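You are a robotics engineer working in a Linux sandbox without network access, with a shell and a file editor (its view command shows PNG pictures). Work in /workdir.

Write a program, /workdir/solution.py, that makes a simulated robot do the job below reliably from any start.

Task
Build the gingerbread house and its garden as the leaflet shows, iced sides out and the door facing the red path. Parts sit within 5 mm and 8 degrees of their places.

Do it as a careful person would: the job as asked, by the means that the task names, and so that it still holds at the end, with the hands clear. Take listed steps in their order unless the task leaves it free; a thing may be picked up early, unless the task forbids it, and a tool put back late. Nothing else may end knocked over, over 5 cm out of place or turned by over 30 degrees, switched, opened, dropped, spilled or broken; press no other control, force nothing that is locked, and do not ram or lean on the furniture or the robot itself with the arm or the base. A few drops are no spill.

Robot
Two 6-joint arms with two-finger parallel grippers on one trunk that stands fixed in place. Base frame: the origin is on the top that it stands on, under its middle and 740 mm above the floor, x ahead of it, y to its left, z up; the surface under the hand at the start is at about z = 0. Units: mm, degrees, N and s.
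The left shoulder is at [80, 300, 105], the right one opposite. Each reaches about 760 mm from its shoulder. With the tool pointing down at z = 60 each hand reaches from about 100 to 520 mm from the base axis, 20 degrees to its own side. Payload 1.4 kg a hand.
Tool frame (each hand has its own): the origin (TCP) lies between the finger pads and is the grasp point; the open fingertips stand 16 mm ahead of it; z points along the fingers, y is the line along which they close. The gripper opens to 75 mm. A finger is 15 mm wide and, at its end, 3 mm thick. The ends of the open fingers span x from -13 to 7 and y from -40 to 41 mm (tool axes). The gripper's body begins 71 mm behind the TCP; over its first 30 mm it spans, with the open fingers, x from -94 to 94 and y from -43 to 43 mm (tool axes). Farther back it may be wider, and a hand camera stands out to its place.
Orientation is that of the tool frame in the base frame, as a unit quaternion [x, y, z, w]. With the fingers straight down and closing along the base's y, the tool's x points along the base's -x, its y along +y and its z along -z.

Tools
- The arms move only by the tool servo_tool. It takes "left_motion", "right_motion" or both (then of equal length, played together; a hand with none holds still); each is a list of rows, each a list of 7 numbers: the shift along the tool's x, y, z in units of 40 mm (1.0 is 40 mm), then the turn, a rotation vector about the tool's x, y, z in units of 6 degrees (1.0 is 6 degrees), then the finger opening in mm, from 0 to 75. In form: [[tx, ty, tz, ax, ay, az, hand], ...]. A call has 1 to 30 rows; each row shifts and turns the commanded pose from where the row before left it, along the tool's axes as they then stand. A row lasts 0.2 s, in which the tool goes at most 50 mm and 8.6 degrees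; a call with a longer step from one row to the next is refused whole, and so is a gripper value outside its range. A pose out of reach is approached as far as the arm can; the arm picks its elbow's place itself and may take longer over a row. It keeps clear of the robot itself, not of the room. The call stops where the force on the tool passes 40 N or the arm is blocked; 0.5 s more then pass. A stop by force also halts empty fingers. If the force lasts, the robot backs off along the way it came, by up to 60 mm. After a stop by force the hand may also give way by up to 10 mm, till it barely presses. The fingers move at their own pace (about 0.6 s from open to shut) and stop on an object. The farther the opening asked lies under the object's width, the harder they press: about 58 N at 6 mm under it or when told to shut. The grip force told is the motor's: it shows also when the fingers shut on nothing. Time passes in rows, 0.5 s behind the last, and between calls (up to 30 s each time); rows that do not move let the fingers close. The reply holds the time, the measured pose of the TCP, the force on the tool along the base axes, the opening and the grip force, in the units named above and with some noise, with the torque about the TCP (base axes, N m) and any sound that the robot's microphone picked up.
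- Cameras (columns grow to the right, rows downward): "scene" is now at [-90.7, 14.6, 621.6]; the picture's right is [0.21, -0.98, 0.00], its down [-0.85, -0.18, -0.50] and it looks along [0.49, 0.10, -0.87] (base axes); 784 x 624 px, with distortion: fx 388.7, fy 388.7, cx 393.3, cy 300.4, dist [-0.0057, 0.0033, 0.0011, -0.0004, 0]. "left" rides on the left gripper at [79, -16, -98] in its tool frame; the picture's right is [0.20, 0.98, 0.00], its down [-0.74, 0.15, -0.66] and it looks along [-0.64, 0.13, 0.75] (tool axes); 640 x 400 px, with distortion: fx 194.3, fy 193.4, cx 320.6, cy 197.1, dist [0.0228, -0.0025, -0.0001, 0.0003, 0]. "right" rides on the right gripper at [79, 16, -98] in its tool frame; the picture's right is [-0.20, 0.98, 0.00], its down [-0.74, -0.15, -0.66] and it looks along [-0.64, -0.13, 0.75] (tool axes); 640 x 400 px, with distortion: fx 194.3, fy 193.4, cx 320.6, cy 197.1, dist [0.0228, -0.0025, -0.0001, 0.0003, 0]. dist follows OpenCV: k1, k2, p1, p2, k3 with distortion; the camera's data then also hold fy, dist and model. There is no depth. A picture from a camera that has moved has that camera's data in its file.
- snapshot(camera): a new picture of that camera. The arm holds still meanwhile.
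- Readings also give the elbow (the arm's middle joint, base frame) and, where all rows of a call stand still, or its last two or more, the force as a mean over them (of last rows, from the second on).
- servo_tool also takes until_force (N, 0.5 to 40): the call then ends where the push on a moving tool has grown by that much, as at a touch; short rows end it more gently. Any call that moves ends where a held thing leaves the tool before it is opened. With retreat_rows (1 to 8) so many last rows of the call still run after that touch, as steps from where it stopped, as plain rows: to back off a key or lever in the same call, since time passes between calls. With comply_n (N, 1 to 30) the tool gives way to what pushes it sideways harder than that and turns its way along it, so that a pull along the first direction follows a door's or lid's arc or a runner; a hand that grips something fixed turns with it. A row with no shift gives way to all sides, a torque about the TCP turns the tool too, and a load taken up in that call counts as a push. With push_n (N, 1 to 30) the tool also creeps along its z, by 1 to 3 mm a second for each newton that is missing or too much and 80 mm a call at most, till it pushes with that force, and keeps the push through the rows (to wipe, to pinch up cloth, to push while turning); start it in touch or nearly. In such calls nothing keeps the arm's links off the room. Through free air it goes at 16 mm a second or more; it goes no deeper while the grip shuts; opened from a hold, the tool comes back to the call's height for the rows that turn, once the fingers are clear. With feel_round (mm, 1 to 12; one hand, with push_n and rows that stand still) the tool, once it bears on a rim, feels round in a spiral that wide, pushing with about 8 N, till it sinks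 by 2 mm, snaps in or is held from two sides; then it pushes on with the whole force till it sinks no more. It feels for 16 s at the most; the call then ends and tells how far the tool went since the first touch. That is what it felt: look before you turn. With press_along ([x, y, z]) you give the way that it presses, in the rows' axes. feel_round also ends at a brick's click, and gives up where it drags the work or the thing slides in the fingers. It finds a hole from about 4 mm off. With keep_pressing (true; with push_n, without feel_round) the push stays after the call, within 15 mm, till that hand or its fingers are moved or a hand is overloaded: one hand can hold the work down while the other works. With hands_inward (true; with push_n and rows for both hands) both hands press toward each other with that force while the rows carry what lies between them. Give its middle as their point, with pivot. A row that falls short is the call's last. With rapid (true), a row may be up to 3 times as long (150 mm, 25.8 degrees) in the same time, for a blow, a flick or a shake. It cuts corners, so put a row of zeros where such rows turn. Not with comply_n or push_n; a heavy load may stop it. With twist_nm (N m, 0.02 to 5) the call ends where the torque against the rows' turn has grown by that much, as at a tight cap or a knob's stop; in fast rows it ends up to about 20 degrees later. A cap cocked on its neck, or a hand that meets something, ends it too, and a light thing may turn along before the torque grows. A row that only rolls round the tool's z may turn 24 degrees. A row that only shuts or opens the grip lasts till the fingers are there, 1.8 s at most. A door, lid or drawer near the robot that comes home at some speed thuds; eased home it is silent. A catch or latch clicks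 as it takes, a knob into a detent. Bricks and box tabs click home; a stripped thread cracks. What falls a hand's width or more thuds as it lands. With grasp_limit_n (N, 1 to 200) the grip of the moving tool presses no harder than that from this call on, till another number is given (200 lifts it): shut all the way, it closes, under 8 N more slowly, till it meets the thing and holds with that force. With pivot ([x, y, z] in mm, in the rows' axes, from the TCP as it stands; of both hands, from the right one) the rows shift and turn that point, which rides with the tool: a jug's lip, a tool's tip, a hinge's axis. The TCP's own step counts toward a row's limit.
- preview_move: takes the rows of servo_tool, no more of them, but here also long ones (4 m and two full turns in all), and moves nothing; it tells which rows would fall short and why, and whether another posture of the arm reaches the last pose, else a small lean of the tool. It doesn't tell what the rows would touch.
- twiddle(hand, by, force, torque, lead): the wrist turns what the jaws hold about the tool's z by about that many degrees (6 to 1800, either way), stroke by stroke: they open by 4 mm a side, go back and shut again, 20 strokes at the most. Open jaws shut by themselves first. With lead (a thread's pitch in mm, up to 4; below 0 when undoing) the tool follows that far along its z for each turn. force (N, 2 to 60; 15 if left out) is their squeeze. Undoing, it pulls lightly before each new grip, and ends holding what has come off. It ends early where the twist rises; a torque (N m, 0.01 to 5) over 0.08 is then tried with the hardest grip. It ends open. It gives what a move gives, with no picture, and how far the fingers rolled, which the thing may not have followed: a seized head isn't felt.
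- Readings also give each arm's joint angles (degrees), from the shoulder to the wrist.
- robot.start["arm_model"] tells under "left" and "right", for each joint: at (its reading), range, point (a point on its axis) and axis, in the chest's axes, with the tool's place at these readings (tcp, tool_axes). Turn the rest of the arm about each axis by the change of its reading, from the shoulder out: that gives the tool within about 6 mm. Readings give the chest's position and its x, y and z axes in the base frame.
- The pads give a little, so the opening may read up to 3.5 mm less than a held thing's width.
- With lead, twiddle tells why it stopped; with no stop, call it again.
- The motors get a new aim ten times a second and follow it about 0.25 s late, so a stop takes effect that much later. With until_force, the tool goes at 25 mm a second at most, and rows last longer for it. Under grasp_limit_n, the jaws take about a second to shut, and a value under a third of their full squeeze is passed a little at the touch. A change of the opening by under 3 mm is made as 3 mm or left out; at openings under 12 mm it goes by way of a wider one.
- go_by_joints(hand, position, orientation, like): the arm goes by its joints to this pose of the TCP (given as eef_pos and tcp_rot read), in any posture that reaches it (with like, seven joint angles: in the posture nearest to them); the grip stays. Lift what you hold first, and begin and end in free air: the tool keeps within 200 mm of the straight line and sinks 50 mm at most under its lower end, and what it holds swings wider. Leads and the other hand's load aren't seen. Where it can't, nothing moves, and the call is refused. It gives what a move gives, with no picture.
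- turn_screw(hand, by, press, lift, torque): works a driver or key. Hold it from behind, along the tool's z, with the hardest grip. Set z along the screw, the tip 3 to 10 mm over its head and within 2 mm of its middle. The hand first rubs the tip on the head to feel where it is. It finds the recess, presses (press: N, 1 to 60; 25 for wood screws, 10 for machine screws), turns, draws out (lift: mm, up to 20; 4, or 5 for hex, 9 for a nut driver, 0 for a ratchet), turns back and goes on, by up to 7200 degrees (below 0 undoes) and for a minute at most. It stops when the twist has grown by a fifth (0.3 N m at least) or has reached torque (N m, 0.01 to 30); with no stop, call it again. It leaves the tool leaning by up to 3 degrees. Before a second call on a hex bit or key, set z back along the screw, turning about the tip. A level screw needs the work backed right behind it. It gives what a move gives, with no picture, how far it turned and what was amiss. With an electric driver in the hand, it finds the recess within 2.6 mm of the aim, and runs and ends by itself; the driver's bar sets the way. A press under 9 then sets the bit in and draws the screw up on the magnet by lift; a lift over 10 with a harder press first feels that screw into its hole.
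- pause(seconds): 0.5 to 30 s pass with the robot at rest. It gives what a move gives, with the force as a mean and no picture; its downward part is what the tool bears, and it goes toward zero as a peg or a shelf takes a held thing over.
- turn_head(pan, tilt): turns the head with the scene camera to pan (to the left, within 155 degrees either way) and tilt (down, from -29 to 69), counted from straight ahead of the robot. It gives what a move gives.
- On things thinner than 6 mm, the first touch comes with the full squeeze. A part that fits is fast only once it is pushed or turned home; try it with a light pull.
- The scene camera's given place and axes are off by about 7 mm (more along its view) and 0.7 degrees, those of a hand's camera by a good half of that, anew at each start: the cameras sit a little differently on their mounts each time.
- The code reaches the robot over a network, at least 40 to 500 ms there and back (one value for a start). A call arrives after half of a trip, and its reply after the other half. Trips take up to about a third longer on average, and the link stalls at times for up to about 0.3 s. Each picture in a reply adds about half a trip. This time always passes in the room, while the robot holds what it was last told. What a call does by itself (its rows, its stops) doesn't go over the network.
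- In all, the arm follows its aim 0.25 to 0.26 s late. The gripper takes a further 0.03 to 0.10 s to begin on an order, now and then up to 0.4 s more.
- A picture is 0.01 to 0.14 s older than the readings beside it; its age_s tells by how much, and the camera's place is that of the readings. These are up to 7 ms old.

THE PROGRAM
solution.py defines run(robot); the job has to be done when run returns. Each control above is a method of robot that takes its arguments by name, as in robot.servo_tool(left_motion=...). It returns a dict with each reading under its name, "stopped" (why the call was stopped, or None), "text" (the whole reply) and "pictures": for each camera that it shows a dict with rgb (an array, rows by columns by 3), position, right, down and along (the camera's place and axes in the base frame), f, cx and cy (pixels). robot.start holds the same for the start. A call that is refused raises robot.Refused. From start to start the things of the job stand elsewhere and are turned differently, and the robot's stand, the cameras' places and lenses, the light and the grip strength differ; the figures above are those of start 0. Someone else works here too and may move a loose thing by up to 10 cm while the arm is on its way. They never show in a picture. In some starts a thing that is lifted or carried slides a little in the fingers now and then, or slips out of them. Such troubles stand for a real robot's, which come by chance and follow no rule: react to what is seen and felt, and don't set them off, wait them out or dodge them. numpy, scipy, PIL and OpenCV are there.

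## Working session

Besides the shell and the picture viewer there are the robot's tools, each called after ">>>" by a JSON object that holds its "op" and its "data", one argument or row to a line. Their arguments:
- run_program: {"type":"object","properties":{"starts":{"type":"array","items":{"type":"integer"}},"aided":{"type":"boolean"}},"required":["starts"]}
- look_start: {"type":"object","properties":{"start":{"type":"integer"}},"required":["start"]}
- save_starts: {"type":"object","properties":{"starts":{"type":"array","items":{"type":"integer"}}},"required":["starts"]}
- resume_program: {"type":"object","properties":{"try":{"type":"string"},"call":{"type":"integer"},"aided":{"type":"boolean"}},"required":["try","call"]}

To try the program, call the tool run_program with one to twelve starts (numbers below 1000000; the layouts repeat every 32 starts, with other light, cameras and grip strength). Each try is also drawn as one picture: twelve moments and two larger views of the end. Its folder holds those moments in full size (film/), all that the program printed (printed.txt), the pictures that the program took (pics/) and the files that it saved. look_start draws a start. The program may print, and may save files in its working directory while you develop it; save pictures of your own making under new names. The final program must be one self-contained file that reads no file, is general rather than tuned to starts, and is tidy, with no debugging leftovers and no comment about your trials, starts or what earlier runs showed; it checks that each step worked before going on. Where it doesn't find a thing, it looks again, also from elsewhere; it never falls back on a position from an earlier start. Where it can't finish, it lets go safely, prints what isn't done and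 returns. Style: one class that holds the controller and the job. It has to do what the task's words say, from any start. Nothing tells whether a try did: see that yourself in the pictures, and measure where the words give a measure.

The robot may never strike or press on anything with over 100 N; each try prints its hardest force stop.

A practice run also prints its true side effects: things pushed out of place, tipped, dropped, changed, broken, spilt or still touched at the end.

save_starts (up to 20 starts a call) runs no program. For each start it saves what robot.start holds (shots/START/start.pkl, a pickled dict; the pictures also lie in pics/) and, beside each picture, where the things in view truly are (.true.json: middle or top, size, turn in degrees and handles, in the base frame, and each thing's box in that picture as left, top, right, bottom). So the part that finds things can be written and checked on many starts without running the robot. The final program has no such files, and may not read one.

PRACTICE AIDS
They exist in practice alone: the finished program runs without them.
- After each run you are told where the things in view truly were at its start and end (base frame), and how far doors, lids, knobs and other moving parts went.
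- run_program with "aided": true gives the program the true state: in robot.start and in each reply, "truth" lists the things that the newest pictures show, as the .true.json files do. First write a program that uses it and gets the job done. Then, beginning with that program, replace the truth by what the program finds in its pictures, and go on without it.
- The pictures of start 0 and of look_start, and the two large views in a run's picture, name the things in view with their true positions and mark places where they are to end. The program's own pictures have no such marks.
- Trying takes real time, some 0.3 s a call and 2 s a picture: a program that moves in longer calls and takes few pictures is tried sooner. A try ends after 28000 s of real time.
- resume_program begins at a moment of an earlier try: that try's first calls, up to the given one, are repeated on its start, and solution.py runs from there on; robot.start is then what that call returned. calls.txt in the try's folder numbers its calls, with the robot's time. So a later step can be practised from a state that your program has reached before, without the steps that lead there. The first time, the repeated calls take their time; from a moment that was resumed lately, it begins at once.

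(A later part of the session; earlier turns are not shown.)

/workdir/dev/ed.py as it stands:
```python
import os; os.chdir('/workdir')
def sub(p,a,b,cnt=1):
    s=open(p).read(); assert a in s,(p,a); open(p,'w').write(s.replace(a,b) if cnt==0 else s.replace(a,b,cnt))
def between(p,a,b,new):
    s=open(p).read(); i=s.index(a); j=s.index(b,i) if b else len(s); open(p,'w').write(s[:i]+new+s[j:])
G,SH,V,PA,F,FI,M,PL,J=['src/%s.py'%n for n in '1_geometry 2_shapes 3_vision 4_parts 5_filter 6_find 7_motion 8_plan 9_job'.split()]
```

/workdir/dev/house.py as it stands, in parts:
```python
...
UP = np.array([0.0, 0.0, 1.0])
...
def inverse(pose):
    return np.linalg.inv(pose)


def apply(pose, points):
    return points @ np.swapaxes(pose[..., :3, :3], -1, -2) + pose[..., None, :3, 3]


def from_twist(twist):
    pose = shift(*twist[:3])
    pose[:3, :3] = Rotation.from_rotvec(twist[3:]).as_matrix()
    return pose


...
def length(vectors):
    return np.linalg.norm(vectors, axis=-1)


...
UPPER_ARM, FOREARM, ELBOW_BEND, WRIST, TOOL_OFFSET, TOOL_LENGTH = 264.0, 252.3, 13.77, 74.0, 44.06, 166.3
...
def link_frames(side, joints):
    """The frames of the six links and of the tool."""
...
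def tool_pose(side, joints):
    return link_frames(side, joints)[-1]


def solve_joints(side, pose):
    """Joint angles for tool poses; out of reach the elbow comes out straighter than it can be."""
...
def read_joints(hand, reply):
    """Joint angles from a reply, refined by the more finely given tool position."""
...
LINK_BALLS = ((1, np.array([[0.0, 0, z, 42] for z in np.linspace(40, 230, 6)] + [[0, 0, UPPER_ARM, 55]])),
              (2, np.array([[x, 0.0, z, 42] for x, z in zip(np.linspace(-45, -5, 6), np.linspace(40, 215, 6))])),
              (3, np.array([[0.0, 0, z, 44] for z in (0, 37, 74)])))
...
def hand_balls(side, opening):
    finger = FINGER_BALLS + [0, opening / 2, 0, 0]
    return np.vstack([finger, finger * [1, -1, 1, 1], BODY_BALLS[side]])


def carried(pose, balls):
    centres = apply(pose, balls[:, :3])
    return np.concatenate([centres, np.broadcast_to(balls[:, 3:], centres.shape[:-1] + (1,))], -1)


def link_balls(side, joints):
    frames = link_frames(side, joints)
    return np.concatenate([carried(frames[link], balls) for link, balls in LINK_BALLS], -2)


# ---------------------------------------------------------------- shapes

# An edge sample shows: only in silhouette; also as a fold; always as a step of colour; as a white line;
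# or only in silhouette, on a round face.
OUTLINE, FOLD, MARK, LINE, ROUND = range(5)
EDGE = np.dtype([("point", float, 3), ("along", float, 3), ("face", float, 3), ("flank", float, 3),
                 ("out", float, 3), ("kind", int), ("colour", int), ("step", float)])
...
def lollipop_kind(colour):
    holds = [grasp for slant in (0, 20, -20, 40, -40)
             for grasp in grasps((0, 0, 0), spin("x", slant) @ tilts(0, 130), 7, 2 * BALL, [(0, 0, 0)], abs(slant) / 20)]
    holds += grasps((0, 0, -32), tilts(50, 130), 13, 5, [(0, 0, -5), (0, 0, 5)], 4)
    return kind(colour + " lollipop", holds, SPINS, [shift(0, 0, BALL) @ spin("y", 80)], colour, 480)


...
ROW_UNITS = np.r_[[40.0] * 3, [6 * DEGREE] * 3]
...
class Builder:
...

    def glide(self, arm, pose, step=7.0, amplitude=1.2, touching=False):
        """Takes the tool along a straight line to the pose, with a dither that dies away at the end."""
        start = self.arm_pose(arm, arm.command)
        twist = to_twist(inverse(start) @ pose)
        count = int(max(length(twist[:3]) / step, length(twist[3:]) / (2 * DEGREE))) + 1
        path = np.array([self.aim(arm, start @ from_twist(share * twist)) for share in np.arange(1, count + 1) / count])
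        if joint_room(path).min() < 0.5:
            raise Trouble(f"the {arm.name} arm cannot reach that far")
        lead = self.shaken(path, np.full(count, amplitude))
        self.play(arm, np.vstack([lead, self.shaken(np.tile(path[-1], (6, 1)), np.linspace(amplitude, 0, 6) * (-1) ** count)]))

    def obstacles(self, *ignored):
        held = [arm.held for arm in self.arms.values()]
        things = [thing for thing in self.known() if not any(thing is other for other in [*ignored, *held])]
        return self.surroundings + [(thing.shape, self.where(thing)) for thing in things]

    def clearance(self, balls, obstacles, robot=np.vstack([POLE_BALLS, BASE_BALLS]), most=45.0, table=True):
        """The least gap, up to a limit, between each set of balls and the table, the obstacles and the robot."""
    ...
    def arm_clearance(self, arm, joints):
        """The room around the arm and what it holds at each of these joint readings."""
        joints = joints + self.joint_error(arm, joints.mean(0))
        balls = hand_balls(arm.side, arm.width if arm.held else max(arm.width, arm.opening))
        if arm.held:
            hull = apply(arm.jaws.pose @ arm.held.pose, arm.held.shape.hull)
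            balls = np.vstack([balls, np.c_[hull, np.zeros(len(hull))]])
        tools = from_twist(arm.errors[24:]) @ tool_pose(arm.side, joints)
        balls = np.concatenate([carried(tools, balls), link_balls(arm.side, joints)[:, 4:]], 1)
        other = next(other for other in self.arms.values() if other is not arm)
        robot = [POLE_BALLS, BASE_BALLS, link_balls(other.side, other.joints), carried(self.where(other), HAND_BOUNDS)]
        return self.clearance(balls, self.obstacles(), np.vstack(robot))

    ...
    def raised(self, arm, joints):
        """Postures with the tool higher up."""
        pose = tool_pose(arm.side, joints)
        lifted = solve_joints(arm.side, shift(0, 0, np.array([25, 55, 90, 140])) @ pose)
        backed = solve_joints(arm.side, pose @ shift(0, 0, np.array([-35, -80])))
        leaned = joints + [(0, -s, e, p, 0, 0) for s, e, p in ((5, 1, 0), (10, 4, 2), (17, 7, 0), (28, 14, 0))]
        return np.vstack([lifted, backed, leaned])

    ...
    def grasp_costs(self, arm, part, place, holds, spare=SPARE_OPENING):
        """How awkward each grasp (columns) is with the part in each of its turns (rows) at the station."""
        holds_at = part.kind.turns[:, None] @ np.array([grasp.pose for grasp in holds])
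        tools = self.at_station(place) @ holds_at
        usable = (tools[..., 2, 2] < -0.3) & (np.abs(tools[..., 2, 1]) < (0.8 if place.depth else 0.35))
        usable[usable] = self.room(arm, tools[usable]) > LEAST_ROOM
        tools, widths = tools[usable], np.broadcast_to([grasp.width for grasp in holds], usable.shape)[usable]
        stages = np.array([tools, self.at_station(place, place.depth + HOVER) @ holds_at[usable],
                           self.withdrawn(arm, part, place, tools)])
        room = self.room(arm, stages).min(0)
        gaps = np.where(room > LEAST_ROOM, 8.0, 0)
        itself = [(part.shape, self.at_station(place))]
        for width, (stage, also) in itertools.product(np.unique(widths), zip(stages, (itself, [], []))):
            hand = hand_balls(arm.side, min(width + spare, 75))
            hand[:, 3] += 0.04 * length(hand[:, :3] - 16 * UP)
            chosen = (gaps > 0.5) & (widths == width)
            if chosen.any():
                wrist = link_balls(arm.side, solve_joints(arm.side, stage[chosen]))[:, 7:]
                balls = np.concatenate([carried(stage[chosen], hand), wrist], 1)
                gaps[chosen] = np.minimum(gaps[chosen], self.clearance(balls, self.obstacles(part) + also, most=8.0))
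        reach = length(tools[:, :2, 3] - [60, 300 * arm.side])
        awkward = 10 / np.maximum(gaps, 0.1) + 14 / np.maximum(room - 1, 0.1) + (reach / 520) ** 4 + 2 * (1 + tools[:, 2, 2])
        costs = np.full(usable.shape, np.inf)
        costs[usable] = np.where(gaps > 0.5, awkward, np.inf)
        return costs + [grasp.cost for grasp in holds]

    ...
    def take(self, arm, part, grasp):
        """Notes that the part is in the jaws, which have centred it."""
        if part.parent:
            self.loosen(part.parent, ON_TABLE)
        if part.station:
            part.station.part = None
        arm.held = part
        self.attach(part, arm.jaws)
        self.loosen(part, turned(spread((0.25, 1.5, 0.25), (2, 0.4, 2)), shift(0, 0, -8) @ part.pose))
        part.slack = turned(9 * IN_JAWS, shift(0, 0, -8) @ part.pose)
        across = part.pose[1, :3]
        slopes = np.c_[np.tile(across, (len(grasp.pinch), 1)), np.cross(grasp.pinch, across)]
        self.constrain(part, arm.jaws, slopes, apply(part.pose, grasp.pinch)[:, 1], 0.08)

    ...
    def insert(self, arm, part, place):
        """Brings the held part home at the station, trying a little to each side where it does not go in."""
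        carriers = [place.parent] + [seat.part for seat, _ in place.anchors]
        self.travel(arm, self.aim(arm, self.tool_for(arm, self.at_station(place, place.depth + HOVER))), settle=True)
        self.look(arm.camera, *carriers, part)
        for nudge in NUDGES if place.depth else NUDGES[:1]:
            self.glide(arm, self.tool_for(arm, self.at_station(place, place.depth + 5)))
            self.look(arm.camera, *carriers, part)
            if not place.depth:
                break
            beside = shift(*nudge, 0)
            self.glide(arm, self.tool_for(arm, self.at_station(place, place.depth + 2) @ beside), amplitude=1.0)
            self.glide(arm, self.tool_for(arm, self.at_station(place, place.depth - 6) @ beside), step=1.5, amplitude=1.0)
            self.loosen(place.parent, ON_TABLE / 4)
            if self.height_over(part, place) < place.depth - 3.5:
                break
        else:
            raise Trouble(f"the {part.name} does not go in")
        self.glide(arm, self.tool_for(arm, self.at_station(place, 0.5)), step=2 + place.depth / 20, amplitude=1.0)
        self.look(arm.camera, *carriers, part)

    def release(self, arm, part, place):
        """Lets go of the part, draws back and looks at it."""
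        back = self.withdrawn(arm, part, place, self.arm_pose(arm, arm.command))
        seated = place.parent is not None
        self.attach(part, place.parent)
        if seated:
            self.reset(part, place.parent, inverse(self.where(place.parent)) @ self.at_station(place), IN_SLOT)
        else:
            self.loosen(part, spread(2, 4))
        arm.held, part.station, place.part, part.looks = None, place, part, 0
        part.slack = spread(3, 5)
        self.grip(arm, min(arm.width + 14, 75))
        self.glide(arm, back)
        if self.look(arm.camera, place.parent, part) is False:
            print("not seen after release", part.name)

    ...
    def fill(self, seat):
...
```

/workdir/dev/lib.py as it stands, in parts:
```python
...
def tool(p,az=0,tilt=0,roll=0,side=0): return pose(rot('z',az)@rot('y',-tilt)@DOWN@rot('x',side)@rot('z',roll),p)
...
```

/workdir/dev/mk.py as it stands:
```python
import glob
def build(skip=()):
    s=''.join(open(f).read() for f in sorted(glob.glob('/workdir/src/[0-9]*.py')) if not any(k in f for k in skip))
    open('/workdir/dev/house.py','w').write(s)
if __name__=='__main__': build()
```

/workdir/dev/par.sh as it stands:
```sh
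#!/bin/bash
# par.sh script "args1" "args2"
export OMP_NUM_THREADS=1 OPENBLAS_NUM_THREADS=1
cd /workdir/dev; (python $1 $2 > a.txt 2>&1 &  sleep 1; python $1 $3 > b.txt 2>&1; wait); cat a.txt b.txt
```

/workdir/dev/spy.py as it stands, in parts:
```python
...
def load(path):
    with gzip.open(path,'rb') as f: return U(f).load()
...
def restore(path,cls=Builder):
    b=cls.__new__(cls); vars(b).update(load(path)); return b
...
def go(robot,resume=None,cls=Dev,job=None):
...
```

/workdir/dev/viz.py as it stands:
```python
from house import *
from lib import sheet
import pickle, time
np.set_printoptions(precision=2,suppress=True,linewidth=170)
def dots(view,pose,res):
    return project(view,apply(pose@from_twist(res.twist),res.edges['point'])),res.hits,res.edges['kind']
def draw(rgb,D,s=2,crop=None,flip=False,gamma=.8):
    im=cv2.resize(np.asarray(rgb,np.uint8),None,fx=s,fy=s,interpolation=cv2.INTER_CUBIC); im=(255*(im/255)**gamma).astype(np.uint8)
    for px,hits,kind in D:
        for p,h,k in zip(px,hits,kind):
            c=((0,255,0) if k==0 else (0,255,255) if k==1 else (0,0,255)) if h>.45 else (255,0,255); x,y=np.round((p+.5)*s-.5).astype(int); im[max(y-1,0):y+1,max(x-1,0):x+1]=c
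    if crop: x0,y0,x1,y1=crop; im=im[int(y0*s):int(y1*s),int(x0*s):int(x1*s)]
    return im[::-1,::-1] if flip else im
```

```bash
cd /workdir; L=logs/30140446_3673; sed -n '/^56 t113 MOVE/,/^97 t205 MOVE/p' $L/log.txt | cut -c1-190; python - <<'EOF'
import pickle
f=open('/workdir/logs/30140446_3673/calls.pkl','rb')
C=[]
while True:
    try: C.append(pickle.load(f))
    except EOFError: break
print(C[-1][3]['text'][:900]); print(len(C[-1][2]['right_motion']))
EOF
```

```text
56 t113 MOVE wall [393.8 145.9  39.6]
56 t113 plan wall left cost 18.3 0.1s
   57 play travel park right 8 at [ 209.8 -486.3  227. ] lag [-1.4  5.6 -3.1] F [-1.   3.2 -3.1] w 75.0 
   58 play settle travel left 26 at [389.2 147.1 102.1] lag [ 0.1  0.8 -0.7] F [-0.1  0.7  0.6] w 24.1 
   59 see left jaws True ['n141 q0.80 e56'] d [ 0.  0. -0.  0.  0. -0.] sd [0.1 0.1 0.1 0.1 0.1 0.1]
   59 see left wall True ['n158 q0.62 e34', 'n162 q0.60 e32'] d [-0.5 -0.  -0.5  0.2  0.1 -0.1] sd [0.3 0.2 0.4 0.2 0.2 0.2]
   60 play glide pick left 12 at [389.2 146.8  67.7] lag [0.4 0.6 1.9] F [ 2.2 -2.   0.7] w 24.1 
   61 see left jaws True ['n133 q0.75 e46'] d [ 0. -0.  0.  0.  0. -0.] sd [0.1 0.1 0.1 0.1 0.1 0.1]
   61 see left wall True ['n176 q0.53 e23', 'n178 q0.55 e25'] d [-0.3  0.2 -0.1 -0.  -0.  -0. ] sd [0.3 0.2 0.3 0.2 0.2 0.1]
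   62 play glide pick left 7 at [387.8 146.9  65.3] lag [-1.1  0.6 -0.7] F [-1.1  0.8  0. ] w 24.1 
   63 play grip pick left 1 at [388.  146.5  65.5] lag [-0.9  0.2 -0.5] F [ 0.1  0.2 -1.3] w 5.7 
   64 play glide pick left 14 at [385.  147.8  91.9] lag [-3.8  1.5 -5. ] F [-0.8  0.3 -1.4] w 5.7 
   65 see left jaws True ['n106 q0.73 e35'] d [ 0. -0.  0.  0. -0.  0.] sd [0.1 0.  0.1 0.1 0.1 0.1]
   65 see left wall True ['n167 q0.67 e44', 'n168 q0.68 e46'] d [ 0.3  0.   0.1  0.  -0.2 -0.1] sd [0.4 0.1 0.3 0.1 0.3 0.2]
   66 play settle travel left 27 at [ 312.6 -130.5   96. ] lag [-1.2  2.4 -2.6] F [ 0.4  0.  -0.5] w 5.7 
   67 see left jaws True ['n106 q0.63 e24'] d [ 0. -0.  0. -0. -0. -0.] sd [0.1 0.  0.1 0.1 0.1 0.1]
   67 see left board True ['n336 q0.81 e138', 'n336 q0.81 e139'] d [-1.2 -1.4 -0.3 -0.1  0.1 -0.1] sd [0.2 0.2 0.2 0.1 0.1 0.1]
   67 see left wall True ['n169 q0.71 e49', 'n170 q0.73 e54'] d [-0.   0.2  0.3  0.2 -0.2 -0.1] sd [0.3 0.1 0.3 0.1 0.2 0.1]
   68 play glide insert left 9 at [ 321.  -133.1   84.7] lag [-1.7  0.2  1.2] F [ 2.  -2.5  1.4] w 5.7 
   69 see left jaws True ['n107 q0.60 e22'] d [ 0. -0.  0. -0. -0. -0.] sd [0.1 0.  0.1 0.1 0.1 0.1]
   69 see left board True ['n330 q0.82 e136', 'n331 q0.81 e137'] d [ 1.5  1.   0.1 -0.  -0.   0.3] sd [0.2 0.2 0.2 0.1 0.1 0.1]
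   69 see left wall True ['n169 q0.73 e54', 'n170 q0.76 e58'] d [-0.   0.   0.1 -0.  -0.1 -0. ] sd [0.2 0.1 0.2 0.1 0.2 0.1]
   70 play glide insert left 7 at [ 322.9 -132.9   82. ] lag [-1.7  0.4  1.7] F [ 0.7 -1.2  1. ] w 5.7 
   71 play glide insert left 12 at [ 323.4 -133.    74.3] lag [-1.2  0.3  2. ] F [0.8 0.2 0.2] w 5.7 
   71 height 7.0 of 11.0 [-0.3 -1.2  7.  -0.   0.  -0.1]
   72 play glide insert left 8 at [ 323.4 -133.5   69. ] lag [-1.2 -0.2  1.2] F [ 0.4 -0.7 -0.6] w 5.7 
   73 see left jaws True ['n107 q0.67 e28'] d [ 0. -0.  0.  0. -0.  0.] sd [0.1 0.  0.1 0.1 0.1 0.1]
   73 see left board True ['n352 q0.77 e130', 'n354 q0.77 e131'] d [-0.5 -0.3 -0.3 -0.   0.  -0.1] sd [0.2 0.2 0.2 0.1 0.1 0.1]
   73 see left wall True ['n169 q0.60 e33', 'n173 q0.63 e38'] d [-0.  -0.   0.1 -0.  -0.1 -0. ] sd [0.2 0.1 0.2 0.1 0.2 0.1]
73 t152 release wall front gable err [-0.4  0.5  1.9 -0.2  0.  -0. ]
   74 play grip release left 1 at [ 323.5 -133.8   69.3] lag [-1.5 -0.7  1.3] F [ 0.4 -0.6  0.2] w 19.6 
   75 play glide release left 12 at [ 324.6 -134.3  105.8] lag [-0.5 -1.2  1.1] F [-1.3  1.8 -1.2] w 19.6 
   76 see left jaws True ['n139 q0.70 e41'] d [ 0. -0.  0.  0. -0. -0.] sd [0.1 0.  0.1 0.1 0.1 0.1]
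   76 see left board True ['n368 q0.80 e148', 'n368 q0.79 e143'] d [ 0.  -0.1 -0.3  0.   0.   0.1] sd [0.2 0.2 0.2 0.1 0.1 0.1]
   76 see left wall True ['n188 q0.72 e59', 'n190 q0.73 e62'] d [ 0.1  0.3 -0.1  0.1 -0.1 -0.3] sd [0.5 0.2 0.3 0.2 0.3 0.2]
76 t157  after [ 0.1  0.3 -0.1  0.1 -0.1 -0.3]
76 t157 MOVE wall [ 324.6 -139.1   41.8]
76 t157 plan wall right cost 4.3 0.0s
   77 play travel park left 23 at [221.8 481.8 226.5] lag [6.2 0.7 0.8] F [3.5 0.3 1.8] w 19.6 
   78 play settle travel right 28 at [ 324.6 -143.2  105. ] lag [-0.   0.1  0.2] F [-0.2 -1.5  0.1] w 24.4 
   79 see right jaws True ['n133 q0.79 e52'] d [ 0.  0. -0.  0.  0.  0.] sd [0.1 0.1 0.1 0.1 0.1 0.1]
   79 see right wall True ['n171 q0.65 e42', 'n172 q0.65 e43'] d [-0.9 -0.   0.3 -0.3  0.   0.1] sd [0.6 0.2 0.4 0.2 0.3 0.2]
   80 play glide pick right 12 at [ 324.3 -142.    71. ] lag [-0.4  0.8  2.2] F [-0.1 -0.1 -0.4] w 24.4 
   81 see right jaws True ['n129 q0.80 e52'] d [-0.  0. -0. -0.  0.  0.] sd [0.1 0.1 0.1 0.1 0.1 0.1]
   81 see right wall True ['n196 q0.57 e33', 'n196 q0.56 e31'] d [ 0.  -0.2 -0.1 -0.   0.   0. ] sd [0.5 0.2 0.4 0.2 0.2 0.1]
   82 play glide pick right 7 at [ 324.7 -143.2   68.5] lag [-0.1 -0.1 -0.2] F [1.3 0.8 0.2] w 24.4 
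   83 play grip pick right 1 at [ 324.9 -143.    68.5] lag [ 0.1  0.1 -0.2] F [ 0.8  0.1 -0.1] w 5.7 
   84 play glide pick right 10 at [ 323.6 -144.7   79. ] lag [-0.6 -1.6 -3.7] F [-0.3 -1.5 -1.8] w 5.7 
   85 play glide pick right 11 at [ 312.6 -145.5   96.3] lag [-1.6 -2.4 -3.4] F [-0.3 -0.5 -0.6] w 5.7 
   86 see right jaws True ['n103 q0.66 e26'] d [ 0. -0.  0.  0.  0.  0.] sd [0.1 0.  0.1 0.1 0.1 0.1]
   86 see right wall True ['n173 q0.50 e17', 'n171 q0.68 e47'] d [-0.7  0.3 -3.4  0.5  1.3  0. ] sd [0.5 0.2 0.8 0.2 0.5 0.2]
   87 play settle travel right 26 at [378.9 -88.3 100.2] lag [-1.1 -1.4 -2.8] F [-0.1  0.5 -0.1] w 5.7 
   88 see right jaws True ['n108 q0.71 e33'] d [ 0. -0.  0. -0. -0.  0.] sd [0.1 0.  0.1 0.1 0.1 0.1]
   88 see right board True ['n352 q0.89 e173', 'n352 q0.89 e172'] d [-0.1 -0.  -0.3  0.2  0.1 -0. ] sd [0.2 0.2 0.2 0.1 0.1 0.2]
   88 see right wall True ['n173 q0.64 e41', 'n179 q0.66 e46'] d [ 0.1 -0.2 -0.1 -0.2 -0.2  0.1] sd [0.3 0.1 0.6 0.2 0.3 0.1]
   89 play glide insert right 8 at [379.7 -87.3  89. ] lag [-0.3  0.   0.9] F [-1.  -1.  -1.1] w 5.7 
   90 see right jaws True ['n108 q0.75 e37'] d [-0.  0.  0.  0.  0.  0.] sd [0.1 0.  0.1 0.1 0.1 0.1]
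   90 see right board True ['n351 q0.90 e176', 'n351 q0.90 e177'] d [-0.2  0.2  0.  -0.   0.1  0. ] sd [0.1 0.2 0.2 0.1 0.1 0.1]
   90 see right wall True ['n177 q0.56 e29', 'n188 q0.58 e32'] d [ 0.1 -0.   0.2  0.   0.1  0. ] sd [0.3 0.1 0.5 0.1 0.3 0.1]
   91 play glide insert right 7 at [381.  -86.5  85.8] lag [0.8 0.8 0.9] F [1.9 1.1 1.2] w 5.7 
   92 play glide insert right 12 at [380.1 -86.8  78.7] lag [0.  0.4 1.7] F [-1.8 -2.5 -0.6] w 5.7 
   92 height 6.7 of 11.0 [-0.1 -0.6  6.7 -0.1  0.1  0. ]
   93 play glide insert right 8 at [379.9 -87.   75.1] lag [-0.2  0.3  2.6] F [-1.2 -0.6 -0.7] w 5.7 
   94 see right jaws True ['n107 q0.74 e37'] d [ 0. -0. -0. -0.  0.  0.] sd [0.1 0.  0.1 0.1 0.1 0.1]
   94 see right board True ['n358 q0.85 e162', 'n358 q0.85 e162'] d [-0.5  0.3 -0.   0.   0.   0.1] sd [0.1 0.2 0.2 0.1 0.1 0.1]
   94 see right wall True ['n148 q0.63 e34', 'n150 q0.64 e35'] d [-0.  -0.  -0.1  0.  -0.   0. ] sd [0.3 0.1 0.5 0.1 0.3 0.1]
94 t200 release wall left wall err [-0.2 -0.3  2.7  0.1  0.2  0.2]
   95 play grip release right 1 at [380.3 -87.3  75. ] lag [-0.1  0.2  2.5] F [-0.5 -0.6 -0.2] w 19.6 
   96 play glide release right 11 at [380.1 -87.4 102.4] lag [-0.2 -0.  -2.4] F [ 0.  -0.5 -0.8] w 19.6 
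   97 see right jaws True ['n133 q0.81 e54'] d [0. 0. 0. 0. 0. 0.] sd [0.1 0.  0.1 0.1 0.1 0.1]
   97 see right board True ['n366 q0.87 e171', 'n366 q0.87 e171'] d [ 0.2 -0.2  0.   0.1 -0.  -0.1] sd [0.2 0.2 0.2 0.1 0.1 0.1]
   97 see right wall True ['n162 q0.59 e31', 'n182 q0.57 e30'] d [ 0.2 -0.3 -0.   0.   0.2  0.1] sd [0.3 0.2 0.3 0.2 0.3 0.2]
97 t205  after [ 0.2 -0.2 -0.   0.   0.2  0. ]
97 t205 MOVE wall [388.5  81.9  39.9]
t: 406.9
left_eef_pos: [220.7, 485.0, 220.9]
left_tcp_rot: [-0.402, 0.878, 0.102, 0.239]
left_force: [1.1, -0.3, 2.6]
left_wrist_torque: [0.02, -0.02, -0.05]
left_gripper_width: 19.3
left_grip_force: 0.0
left_joint angles: [-49.7, -20.0, 0.0, 100.9, 68.9, 89.0, -0.3]
left_elbow: [15.0, 246.0, 352.9]
right_eef_pos: [75.3, -145.5, 91.9]
right_tcp_rot: [0.841, -0.518, -0.062, -0.144]
right_force: [-0.1, -2.5, -1.3]
right_wrist_torque: [0.04, 0.03, 0.05]
right_gripper_width: 18.9
right_grip_force: 0.1
right_joint angles: [95.0, -35.4, 0.0, 136.5, 61.2, 94.1, -22.3]
right_elbow: [72.2, -431.9, 320.0]
right hand out of reach, approached as far as the arm can: row 12 (row 12: the arm would meet the robot's body; short by 2.0 mm and 5.0 degrees)
right joints allow a turn about the tool's z of: [0.0, -100.0]
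chest position: [-0.0, -0.2, 105.1]
chest axes: [[1.0, 0.0, 0.0], [0.0, 1.0, 0.0], [0.0, 
30
```

```bash
cd /workdir; L=logs/30140446_3673; grep -E "play (glide|settle)|height" $L/log.txt | sed -n '22,200p' | sed -E 's/ +/ /g; s/ play//; s/at \[[^]]*\] //' | cut -c1-110; cat > dev/rd.py <<'EOF'
from spy import *
def calls(d):
    f=open(d+'/calls.pkl','rb'); C={}
    while True:
        try: c=pickle.load(f); C[c[0]]=c
        except EOFError: return C
EOF
cd dev; python - <<'EOF'
from rd import *
C=calls('../logs/30140446_3673')
n=max(C); q=read_joints('right',[C[k][3] for k in range(n-1,0,-1) if C[k][1]=='servo_tool'][0]); T=tool_pose(-1,q)
for i,r in enumerate(C[n][2]['right_motion']):
    T=T@from_twist(np.array(r[:6])*ROW_UNITS)
    if 8<i<15: print(i+1,solve_joints(-1,T),T[:3,3])
EOF
```

```text
 92 glide insert right 12 lag [0. 0.4 1.7] F [-1.8 -2.5 -0.6] w 5.7 
 92 height 6.7 of 11.0 [-0.1 -0.6 6.7 -0.1 0.1 0. ]
 93 glide insert right 8 lag [-0.2 0.3 2.6] F [-1.2 -0.6 -0.7] w 5.7 
 96 glide release right 11 lag [-0.2 -0. -2.4] F [ 0. -0.5 -0.8] w 19.6 
 98 settle travel right 17 lag [-0.1 0.3 0.4] F [-1.3 -3.3 -1.6] w 23.7 
 100 glide pick right 12 lag [ 0.3 0.2 -0.5] F [ 0.3 1. -0.4] w 23.7 
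 102 glide pick right 7 lag [-0.4 -0.4 -0.6] F [0.3 0.3 0.2] w 23.7 
 104 glide pick right 14 lag [-1.5 -1.6 -1.9] F [-1.6 -3.2 -2.5] w 5.2 
 106 settle travel right 21 lag [-1.6 0.1 -1.3] F [1. 0.6 0. ] w 5.2 
 108 glide insert right 9 lag [-0.9 0.1 -0.2] F [0.7 0.1 0.2] w 5.2 
 110 glide insert right 7 lag [ 0.3 -1.4 1. ] F [-1.5 -0.2 -1. ] w 5.2 
 111 glide insert right 12 lag [ 0.7 -0.5 0.9] F [-0.7 -0.4 0.4] w 5.2 
 111 height 5.9 of 11.0 [ 0.6 -0.4 5.9 0.2 -0.1 -0.1]
 112 glide insert right 8 lag [ 1.2 -0.4 1.1] F [ 0. -0.1 -0.5] w 5.2 
 115 glide release right 12 lag [-0.2 -1.2 -2.2] F [-1.1 -0.3 -1.3] w 19.3 
 118 settle travel left 20 lag [-0.5 -1. -1.5] F [-2.7 0.6 -0.9] w 23.7 
 120 glide pick left 13 lag [ 1.6 -1.1 2. ] F [ 0. -0.6 0.7] w 23.7 
 122 glide pick left 7 lag [ 1.5 -2.3 0.1] F [-1.4 0.3 -0.7] w 23.7 
 124 glide pick left 14 lag [-2.4 -0.6 -6.3] F [-1.7 1.1 -2.1] w 5.0 
 126 settle travel left 27 lag [-0.1 2.1 -2.8] F [ 0. 1. -0.9] w 5.0 
 128 glide insert left 9 lag [-0.8 -1. 0.7] F [ 0.6 -2.2 1. ] w 5.0 
 130 glide insert left 7 lag [-1.3 -0.3 -0.3] F [0.2 0.5 0.5] w 5.0 
 131 glide insert left 12 lag [-0.7 -0.8 -0.5] F [-1.6 2.5 -2.6] w 5.0 
 131 height 4.5 of 11.0 [ 0.6 -0.5 4.5 -0. 0.1 0. ]
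 132 glide insert left 8 lag [ 0.6 -1.7 0.2] F [ 2.8 -3.7 0.8] w 5.0 
 135 glide release left 13 lag [-0.1 -1.8 1.9] F [-0.6 2.8 -1.2] w 18.9 
 138 settle travel right 29 lag [ 1.1 -0.1 0.6] F [ 1.3 -0.1 0.3] w 24.3 
 140 glide pick right 19 lag [-0.2 -0.1 1.5] F [-0.5 0.4 0. ] w 24.3 
 142 glide pick right 7 lag [-0.2 0.3 0.7] F [-2.1 -1. -0.5] w 24.3 
 144 glide pick right 10 lag [-1.1 0.3 -3.1] F [-0.7 -0.8 -2. ] w 5.0 
 145 glide pick right 11 lag [-0.1 0.6 -3. ] F [ 0.4 -1.1 -0.7] w 5.0 
 148 settle travel right 55 lag [-1.3 -1.2 -0.7] F [-2.7 -0.6 -2.6] w 5.0 
 150 glide insert right 8 lag [ 0.4 0.4 -2.7] F [ 0.4 0.1 -1.5] w 5.0 
 152 glide insert right 7 lag [ 0.6 -1.1 -2.9] F [ 2.6 0.9 -1. ] w 5.0 
 153 glide insert right 12 lag [-0.8 -0.9 -1.1] F [-2. -1.4 -1.3] w 5.0 
 153 height 4.0 of 11.0 [-1. 0.8 4. 0.1 0.2 -0. ]
 154 glide insert right 8 lag [-0.3 -0.4 0.9] F [ 1.7 -0.1 0.6] w 5.0 
 157 glide release right 19 lag [ 0.2 0.2 -1.1] F [ 0.3 -0.1 -0.6] w 18.9 
 160 settle travel left 19 lag [ 1. -2. -0.9] F [-0.8 -0.3 1. ] w 23.8 
 162 glide pick left 13 lag [ 0.9 -1.3 0. ] F [-0.2 0.1 0. ] w 23.8 
 164 glide pick left 7 lag [ 0.1 -2.1 -1.7] F [ 1.9 -0.1 -0.4] w 23.8 
 166 glide pick left 14 lag [-2.9 -0.5 -7. ] F [-1.5 0.2 -2.3] w 5.2 
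 168 settle travel left 27 lag [-0.8 1.3 -5.4] F [-1.4 0.5 -1.3] w 5.2 
 170 glide insert left 9 lag [-0.8 -0.7 0.7] F [ 0. -0.2 -0.9] w 5.2 
 172 glide insert left 7 lag [ 0.3 -0.8 0.9] F [-0.1 0.4 -0.3] w 5.2 
 173 glide insert left 12 lag [-1. -1.7 1.2] F [-2.2 3.1 -2.1] w 5.2 
 173 height 6.1 of 11.0 [ 1.7 -0.8 6.1 0.1 -0. -0.2]
 174 glide insert left 8 lag [-1. -1.8 0.5] F [ 0.3 0.3 -1.5] w 5.2 
 177 glide release left 13 lag [ 0.5 -1.8 3.3] F [-2.9 2.4 -2.5] w 19.3 
10 [ 94.7 -35.2 135.5  62.1   4.2 -25.5] [  78.5 -144.    96.8]
11 [ 93.9 -34.8 135.3  62.2   5.2 -20.9] [  80.1 -145.6   96.2]
12 [ 93.2 -34.4 135.2  62.3   5.9 -17. ] [  81.4 -146.9   95.8]
13 [ 92.7 -34.1 135.2  62.3   6.6 -13.6] [  82.4 -147.8   95.3]
14 [ 92.1 -33.9 135.1  62.4   7.2 -10.5] [  83.3 -148.5   95. ]
15 [ 91.6 -33.6 135.   62.4   7.8  -7.5] [  84.1 -149.    94.6]
```

```bash
cd /workdir/dev; python - <<'EOF'
from rd import *
import glob
np.set_printoptions(precision=2)
q=np.array([93.2,-34.4,135.2,62.3,5.9,-17.])
T=tool_pose(-1,q); B=carried(T,hand_balls(-1,19)); L=link_balls(-1,q)
for n,R in (('pole',POLE_BALLS),('base',BASE_BALLS),('upper',L[:7])):
    for m,X in (('hand',B),('link',L[7:])):
        D=cdist(X[:,:3],R[:,:3])-X[:,3:]-R[:,3]; i,j=np.unravel_index(D.argmin(),D.shape); print(n,m,D.min().round(),X[i].round(),R[j].round(), apply(inverse(T),X[i,:3]).round())
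d='../logs/30140446_3673'
C=calls(d)
for f in sorted(glob.glob(d+'/s00*.gz'))[:24]:
    b=restore(f); n=int(f[-7:-3]); cam=C[n][2]['camera']
    if cam!='scene': a=b.arms[cam]; print(n,cam,a.joints-a.command)
EOF
```

```text
pole hand 72.0 [ 19. -96. 174.   7.] [-40.   0. 160.  34.] [[-87.  29. -65.]]
pole link 116.0 [  52. -156.  265.   44.] [-60.   0. 240.  34.] [[ -44.    0. -166.]]
base hand 20.0 [  81. -263.  172.   19.] [  60. -300.   90.   54.] [[  86.   22. -107.]]
base link 129.0 [  52. -156.  265.   44.] [  60. -300.   90.   54.] [[ -44.    0. -166.]]
upper hand -5.0 [  81. -263.  172.   19.] [  60. -303.  138.   42.] [[  86.   22. -107.]]
upper link -37.0 [  65. -391.  370.   42.] [  67. -429.  323.   55.] [[ 148.   40. -334.]]
14 left [-0.06 -2.21  3.26 -1.13  0.19  0.12]
16 left [-0.28  0.78 -0.56  0.56 -0.58 -0.53]
18 left [ 0.24 -0.76  1.07  0.19  0.65  0.57]
20 left [-0.14  0.54 -0.19  0.32 -0.43 -0.28]
22 left [-0.1  -0.39 -1.08  0.56 -0.67  0.49]
24 left [-0.05 -0.73  0.89  0.59  0.27 -0.01]
26 left [-0.25  0.33 -0.56  0.99 -0.6  -0.34]
29 right [-0.53 -0.72  0.09  0.2  -0.68 -0.23]
31 right [-0.25  0.38 -0.39  0.37  0.26  0.46]
33 right [ 0.06 -0.58  0.8  -0.35  0.44 -0.55]
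35 right [-0.45  0.34 -0.22  0.03 -0.52 -0.69]
37 right [ 0.22 -0.39  0.21 -0.26  0.42  0.29]
39 right [ 0.5   0.43 -0.28  0.6  -0.29  0.39]
41 right [ 0.41 -0.74  0.78 -0.79  0.39  0.78]
50 right [-0.07 -1.    0.46 -0.18  0.77  0.05]
53 left [ 0.67  0.11 -0.61  0.5  -0.59  0.65]
56 right [-0.29  0.46 -0.93 -0.07  0.55 -0.46]
```

```bash
cd /workdir; ls runs/013_start4/pics | head -8; ls runs/013_start4/pics | tail -6; ls runs/013_start4/film
```

```text
000_left.json
000_left.png
000_right.json
000_right.png
000_scene.json
000_scene.png
008_scene.json
008_scene.png
208_left.json
208_left.png
211_left.json
211_left.png
216_right.json
216_right.png
00_0s.png
01_18s.png
02_34s.png
03_54s.png
04_84s.png
05_98s.png
06_130s.png
07_172s.png
08_222s.png
09_271s.png
10_340s.png
11_407s.png
```

```bash
cd /workdir; L=logs/30140446_3673; sed -n '1,/^56 t113 MOVE/p' $L/log.txt | grep -v jaws | sed -E 's/ +/ /g; s/ sd \[.*//' | cut -c1-130 | head -120
```

```text
 1 play glide survey left 14 at [381.7 296. 171.8] lag [-0.3 0.8 -0.8] F [ 2.4 -0.4 1.3] w 75.0 
 2 play glide survey right 14 at [ 152.1 -539.5 166.5] lag [ 0.2 0.2 -2.1] F [ 1.2 -1.3 0. ] w 75.0 
 3 play travel park left 7 at [216.8 485.3 226.8] lag [ 0.9 -0.6 2.2] F [ 2. -0.3 1.1] w 75.0 
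 4 play travel park right 8 at [ 214.8 -485.5 224.9] lag [-1.2 0.4 0.3] F [ 0.9 -3.1 4.1] w 75.0 
 13 play travel face left 20 at [ 336.2 -164.6 93. ] lag [-3.3 3.7 3.6] F [-5.4 10. -3. ] w 75.0 
 14 see left board True ['n385 q0.59 e74', 'n384 q0.59 e74'] d [ 5.1 0.8 4.9 -0.7 -1.2 -0.9]
 15 play travel face left 21 at [ 346.4 -119.5 94.1] lag [-0.8 -0.2 -4.6] F [ 2. -3.7 -0.2] w 75.0 
 16 see left board True ['n387 q0.71 e121', 'n387 q0.71 e121'] d [ 3.3 -2.1 1.6 -0.5 -0.5 -0.1]
 17 play travel face left 14 at [ 303.6 -173.6 88.3] lag [-0.5 4.5 -0.5] F [-1.5 9.6 -2. ] w 75.0 
 18 see left board True ['n399 q0.61 e84', 'n399 q0.61 e85'] d [ 0.2 1.7 1.2 0.3 -0.1 0.3]
 19 play travel face left 5 at [364.9 -35.7 71.7] lag [-0.5 0.3 -3.6] F [ 3.4 -4.8 0.7] w 75.0 
 20 see left board True ['n382 q0.60 e76', 'n382 q0.60 e77'] d [-0.9 1.3 -1.5 -0.1 0. 0.2]
 21 play travel face left 26 at [329.3 352.3 114.3] lag [1.2 2.5 4.6] F [-0.1 0.5 1.8] w 75.0 
 22 see left front gable True ['n101 q0.86 e45', 'n101 q0.85 e45'] d [-4.3 -1.6 -2.1 0.2 -0.1 0.5]
 22 see left back gable True ['n39 q0.84 e17', 'n39 q0.85 e17'] d [-1.3 0.1 -0.5 0.3 0.3 0. ]
 22 see left wall None [] d [0. 0. 0. 0. 0. 0.]
 22 see left wall None [] d [ 0. 0. -0. 0. 0. 0.]
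 23 play travel face left 17 at [355.1 58.9 138.1] lag [-4.7 4. -0.8] F [-1.5 4.1 -1.7] w 75.0 
 24 see left front gable True ['n73 q0.84 e32', 'n70 q0.87 e33'] d [ 1.4 1.5 0.8 0.5 0.4 -0.2]
 24 see left back gable False ['n118 q0.52 e13', 'n116 q0.51 e13'] d [ 0. 0. -0. -0. 0. -0.]
 24 see left wall True ['n185 q0.76 e66', 'n184 q0.75 e64'] d [ 0.1 -1.4 -0.2 0.4 0.5 0.5]
 24 see left wall True ['n271 q0.70 e72', 'n272 q0.71 e74'] d [-0.3 -1.8 0.5 -0.7 0.4 0.6]
 25 play travel face left 8 at [374.4 113.6 174. ] lag [-0.5 -0.2 -1. ] F [ 3.7 -0.2 1.9] w 75.0 
 26 see left front gable True ['n285 q0.58 e46', 'n285 q0.59 e51'] d [-0.2 0.4 0.6 0. 0. -0.4]
 26 see left back gable True ['n234 q0.57 e37', 'n234 q0.58 e38'] d [ 0.1 -0.3 0.2 -0.3 0.1 -0.1]
 26 see left wall True ['n109 q0.77 e38', 'n109 q0.76 e39'] d [ 0.4 0.1 -0.3 -0.9 -0.2 -0.9]
 26 see left wall True ['n108 q0.78 e39', 'n110 q0.79 e41'] d [ 1. 0.8 -0.2 0.5 -0.2 -0.3]
 27 play travel park left 11 at [222.4 478.9 218.9] lag [ 3.6 0.4 -6.6] F [ 0.6 -1. -0.5] w 75.0 
 28 play travel face right 11 at [ 353. -132.1 93.3] lag [-0.6 -2. 3.3] F [-4.5 -5.6 -2.6] w 75.0 
 29 see right board True ['n392 q0.66 e102', 'n392 q0.66 e103'] d [ 6. 1.5 -1.1 -0.1 0.5 -1.6]
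 30 play travel face right 19 at [ 320.4 -168. 93.1] lag [ 1.1 -1.7 -0.1] F [-1. 0.2 -0.2] w 75.0 
 31 see right board True ['n368 q0.87 e169', 'n368 q0.87 e172'] d [ 1.6 1.9 -13.5 0.8 1.4 -0.7]
 32 play travel face right 12 at [ 406.7 -232.3 112.7] lag [-1.8 -1. -1. ] F [-4.7 1.2 -1.8] w 75.0 
 33 see right board True ['n397 q0.85 e179', 'n397 q0.86 e182'] d [-2.5 2.8 -0.3 -0.2 0.7 0. ]
 34 play travel face right 13 at [ 296. -124.1 158.6] lag [ 0.9 -0.4 -0.9] F [2.1 2.2 2.7] w 75.0 
 35 see right board True ['n399 q0.84 e176', 'n399 q0.84 e176'] d [-0.1 -0.5 0.6 0.3 0.1 -0.3]
 36 play travel face right 8 at [ 476.1 -369.1 138.2] lag [0.3 0.4 1.7] F [-5. 0.4 -1.9] w 75.0 
 37 see right lower tree True ['n106 q0.75 e35', 'n106 q0.75 e35'] d [ 0.9 1.9 1. -0.5 0.1 0.2]
 37 see right lower tree True ['n91 q0.77 e32', 'n91 q0.76 e32'] d [-0.2 0.4 -0.4 -1. 0.1 0.5]
 37 see right upper tree True ['n47 q0.61 e10', 'n45 q0.60 e9'] d [-1. 0.6 -0.4 -0.4 -0.1 -0.4]
 37 see right upper tree True ['n32 q0.75 e11', 'n31 q0.76 e11'] d [-0.3 0.1 -0.1 -0.1 0.4 -0.2]
 37 see right fence True ['n114 q0.61 e23', 'n116 q0.60 e23'] d [ 0.8 0.8 -0.2 2.1 0. -0.1]
 37 see right fence True ['n119 q0.68 e31', 'n119 q0.68 e31'] d [ 0.3 -0.1 0.1 0.5 0.4 0.3]
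 37 see right man True ['n68 q0.60 e13', 'n69 q0.57 e11'] d [ 0.1 -0.1 0.1 -0.1 -0. -0.1]
 37 see right purple gumdrop True ['n51 q0.65 e11', 'n51 q0.74 e15'] d [ 0.1 -0.2 1.2 1.5 -0.5 0.1]
 37 see right green gumdrop True ['n42 q0.91 e21', 'n42 q0.91 e21'] d [ 0.1 -0.2 1. 0.9 0.1 -0.1]
 37 see right candy stick True ['n70 q0.77 e26', 'n70 q0.77 e26'] d [ 0.3 0.1 0.4 -0.5 0.2 0. ]
 38 play travel face right 7 at [ 399.1 -524.3 102.9] lag [ 2.1 4.1 -2.5] F [ 3.9 -1.8 1. ] w 75.0 
 39 see right lower tree None [] d [ 0. 0. 0. -0. 0. -0.]
 39 see right lower tree None [] d [ 0. 0. 0. -0. 0. -0.]
 39 see right upper tree True ['n111 q0.71 e28', 'n111 q0.71 e28'] d [-2.1 -3.6 -0.8 -0.5 0.4 -0.3]
 39 see right upper tree True ['n152 q0.75 e46', 'n152 q0.76 e47'] d [-0.1 0.1 -0.6 0.1 0.1 -0.2]
 39 see right fence None [] d [-0. 0. -0. 0. -0. -0.]
 39 see right fence None [] d [ 0. 0. 0. -0. 0. 0.]
 39 see right man False ['n119 q0.47 e7', 'n118 q0.50 e10'] d [0. 0. 0. 0. 0. 0.]
 39 see right purple gumdrop None [] d [ 0. 0. -0. 0. -0. -0.]
 39 see right green gumdrop True ['n40 q0.59 e7', 'n37 q0.79 e11'] d [ 0.5 0. 0.1 0.1 -0.2 -0.1]
 39 see right candy stick True ['n18 q0.79 e6', 'n18 q0.79 e7'] d [ 0. 0.3 -0.6 -0.4 -0. 0. ]
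 40 play travel face right 9 at [ 311.2 -542.3 77.6] lag [1.2 1.6 0.5] F [-3.4 6.7 -1.3] w 75.0 
 41 see right lower tree True ['n77 q0.67 e21', 'n77 q0.68 e22'] d [-1.1 -0.5 -1.7 -0. 0.2 0.1]
 41 see right lower tree True ['n99 q0.75 e34', 'n98 q0.77 e36'] d [-0.1 0.2 0. 0.7 0.3 -0.8]
 41 see right upper tree True ['n64 q0.79 e24', 'n62 q0.81 e25'] d [-0. -0.3 0.3 0.3 0.2 0.2]
 41 see right upper tree True ['n62 q0.68 e14', 'n63 q0.76 e21'] d [-0.1 1.3 0.2 0.2 0.2 -3.5]
 41 see right fence None [] d [-0. 0. -0. 0. -0. 0.]
 41 see right fence True ['n135 q0.54 e17', 'n134 q0.57 e23'] d [-0.4 -0.6 -0. -1.4 0.1 -0.4]
 41 see right man True ['n63 q0.74 e20', 'n63 q0.76 e22'] d [ 0.1 0.1 0. 0.3 -0. -0.4]
 41 see right purple gumdrop None [] d [-0. 0. -0. -0. 0. 0.]
 41 see right green gumdrop True ['n50 q0.82 e18', 'n50 q0.89 e22'] d [-0.1 0.6 1.6 -1.2 1.1 -0. ]
 41 see right candy stick True ['n51 q0.79 e18', 'n51 q0.80 e19'] d [ 0.9 0.6 -0.5 0.2 -0.1 0. ]
 42 play travel park right 5 at [ 216.1 -494.3 234.2] lag [ 4.4 -2.7 3.9] F [ 0.9 -3.8 2.8] w 75.0 
 49 play travel search_views right 14 at [202.1 -18.9 98.4] lag [ 0.3 -2.4 1.6] F [1.4 0.8 1.4] w 75.0 
 51 play travel park right 14 at [ 214.1 -490.2 226.7] lag [ 3. 1.6 -3.5] F [ 0.3 -0.8 0.4] w 75.0 
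 52 play travel search_views left 8 at [197.1 196.5 130.3] lag [1.5 3.3 1.2] F [1.1 2.2 2.1] w 75.0 
 54 play travel park left 8 at [218.5 480.1 224.5] lag [ 2.3 -1.3 -1.6] F [-0.2 -3.2 -4.2] w 75.0 
 55 play travel search_views right 8 at [ 193.5 -265.9 117.9] lag [ 3.8 -3.3 1.4] F [ 2. -1.1 2. ] w 75.0 
56 t113 MOVE wall [393.8 145.9 39.6]
```

```bash
cd /workdir/dev; python - <<'EOF'
from ed import *
sub(G,'''    return np.concatenate([carried(frames[link], balls) for link, balls in LINK_BALLS], -2)
''','''    return np.concatenate([carried(frames[link], balls) for link, balls in LINK_BALLS], -2)


def fold_gap(side, joints, balls):
    """The least gap between the upper arm and these balls, which ride on the tool."""
    frames = link_frames(side, joints)
    centres = apply(inverse(frames[1]) @ frames[-1], balls[:, :3])
    return (length(centres - np.clip(centres, 0, UPPER_ARM) * UP) - 40 - balls[:, 3]).min(-1)
''')
sub(M,'''        tools = from_twist(arm.errors[24:]) @ tool_pose(arm.side, joints)
''','''        tools, folded = from_twist(arm.errors[24:]) @ tool_pose(arm.side, joints), fold_gap(arm.side, joints, balls)
''')
sub(M,'''        return self.clearance(balls, self.obstacles(), np.vstack(robot))''','''        return np.minimum(self.clearance(balls, self.obstacles(), np.vstack(robot)), 2 * folded)''')
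sub(PL,'''                wrist = link_balls(arm.side, solve_joints(arm.side, stage[chosen]))[:, 7:]
                balls = np.concatenate([carried(stage[chosen], hand), wrist], 1)
                gaps[chosen] = np.minimum(gaps[chosen], self.clearance(balls, self.obstacles(part) + also, most=8.0))
''','''                joints = solve_joints(arm.side, stage[chosen])
                balls = np.concatenate([carried(stage[chosen], hand), link_balls(arm.side, joints)[:, 7:]], 1)
                gaps[chosen] = np.min([gaps[chosen], fold_gap(arm.side, joints, hand) - 4,
                                       self.clearance(balls, self.obstacles(part) + also, most=8.0)], 0)
''')
sub(PL,"0.04 * length(hand","0.03 * length(hand")
sub(M,"step=7.0, amplitude=1.2, touching=False","step=7.0, amplitude=1.6")
sub(J,", amplitude=1.0)",", amplitude=1.4)",0)
sub(J,"        arm.held = part\n","        arm.held, arm.trust = part, 0.0\n")
sub(J,"        arm.held, part.station, place.part, part.looks = None, place, part, 0\n","        arm.held, arm.trust, part.station, place.part, part.looks = None, 0.0, place, part, 0\n")
sub(PA,"for slant in (0, 20, -20, 40, -40)","for slant in (0, 20, -20, 40, -40, 55, -55)")
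# upright carrying postures as vias
sub(M,'''        return np.vstack([lifted, backed, leaned])''','''        upright = [(joints[0] + pan, *fold, 0, joints[5]) for pan in (-20, 0, 20) for fold in ((-25, 85, 80), (5, 55, 80))]
        return np.vstack([lifted, backed, leaned, upright])''')
EOF
python mk.py; ./par.sh t7.py "2 3 1" "5 4 6"
```

```text
2 wall:l18(30>30)~front g wall:r4(20>20) wall:r5(35>35) backgab:l23(35>35)~front g backgab:r9(5>5) frontga:l5(35>35) orangel:l10(20>60) redloll:r32(18>0)~T redloll:r8(30>50) greengu:r8(0>0) purpleg:r8(0>0) yellowg:r8(3>0) roof:l8(10>45) roof:r9(10>45) candyst:r6(20>20) lowertr:r6(0>0) lowertr:r4(20>20) uppertr:r7(25>25) uppertr:r6(20>20) fence:r11(25>25) fence:r11(35>35) man:r8(45>45)  
  rows 3116 calls 250 time 31 plan 7
3 roof:l24(1>0)~T yellowg:l19(16>10)~T wall:l19(25>25)~back ga wall:l5(0>0) wall:l4(20>20) backgab:l11(5>5) frontga:l5(30>30) orangel:l31(3>10)~T orangel:l9(20>60) 
  !!red lollipop: no way to take the red lollipop to its place 
greengu:r12(20>20) purpleg:r10(10>10) yellowg:l8(0>0) roof:l9(1>45) roof:r9(0>45) candyst:l6(20>20) lowertr:l6(30>30) lowertr:r5(25>25) uppertr:l12(60>60) uppertr:r8(35>35) fence:r33(0>0)~right f fence:l11(40>40) fence:r12(40>40) man:r9(45>45)  
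  rows 3135 calls 258 time 37 plan 16
1 roof:l24(2>0)~T wall:l18(20>20)~back ga wall:l5(5>5) wall:l4(20>20) backgab:l9(5>5) frontga:l5(30>30) 
  !!orange lollipop: no way to take the orange lollipop to its place 
redloll:r33(15>10)~T redloll:l8(30>50) greengu:r10(10>10) purpleg:r9(0>0) yellowg:r10(3>0) roof:l10(15>33) roof:r9(0>45) candyst:l6(20>20) lowertr:l6(30>30) lowertr:r5(25>25) uppertr:r26(35>35)~right u uppertr:l8(15>15) uppertr:r9(35>35) 
  !!left fence: no way to take the fence to its place 
fence:r12(30>30) man:r9(45>45)  
  rows 2918 calls 238 time 21 plan 7
5 roof:r24(0>0)~T wall:r19(30>30)~front g wall:r5(5>5) wall:r4(25>25) backgab:r9(50>50) frontga:l7(55>55) orangel:r27(0>0)~T orangel:r8(20>60) redloll:l10(30>50) greengu:r8(0>0) purpleg:r8(0>0) yellowg:r10(10>10) roof:l10(0>45) roof:r9(30>17) candyst:r6(15>15) lowertr:r7(5>5) lowertr:r5(20>20) uppertr:r7(20>20) uppertr:r8(35>35) 
  !!left fence: no way to take the fence to its place 

  !!right fence: no way to take the fence to its place 

  !!gingerbread man: no clear way for the right arm (array([-52.,  10., 108.,  31., -34., -42.]), array([ -7., -18., 130.,  67., -45., -89.]), array([20.  , 14.18]), 'man')
 
  rows 2758 calls 217 time 26 plan 7
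4 wall:l18(30>30)~front g wall:r4(20>20) wall:r5(35>35) backgab:l23(40>40)~front g backgab:r9(5>5) frontga:l5(40>40) orangel:l33(2>0)~T orangel:l8(30>50) redloll:r33(0>0)~T redloll:r8(30>50) greengu:r8(0>0) purpleg:r8(0>0) yellowg:l45(0>0)~T yellowg:l25(40>50)~T yellowg:r8(0>0) roof:l9(0>45) roof:r8(0>45) candyst:r6(20>20) lowertr:r7(5>5) lowertr:r4(20>20) uppertr:r7(20>20) uppertr:r6(20>20) fence:r19(25>25) fence:r12(40>40) man:r8(45>45)  
  rows 3479 calls 279 time 52 plan 33
6 roof:l25(0>0)~T yellowg:l20(18>10)~T wall:l19(20>20)~front g wall:r6(45>45) wall:l4(25>25) 
  !!back gable: no way to take the back gable to its place 
frontga:l5(30>30) 
  !!orange lollipop: no way to take the orange lollipop to its place 
redloll:r31(3>10)~T redloll:r10(20>60) greengu:r10(10>10) purpleg:r9(0>0) yellowg:l8(0>0) roof:l8(0>45) roof:r8(0>45) candyst:l7(25>25) lowertr:l6(45>45) lowertr:r4(25>25) uppertr:r25(20>20)~right u uppertr:l10(45>45) uppertr:r7(20>20) fence:r13(20>20) fence:r11(40>40) man:r9(45>45)  
  rows 3066 calls 247 time 31 plan 15
```

```bash
cd /workdir; cat > solution.py <<'EOF'
import sys; sys.path.insert(0,'/workdir/dev')
from spy import *
def run(robot):
    def job(b):
        for seat in b.seats[4:]: b.fill(seat)
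    go(robot,'/workdir/logs/30140446_3673/m0178.gz',job=job)
EOF
sed -n '176,180p' runs/013_start4/calls.txt
```

```text
176 385.6 s servo_tool
177 388.9 s servo_tool
178 389.1 s snapshot
179 394.6 s servo_tool
180 401.6 s servo_tool
```

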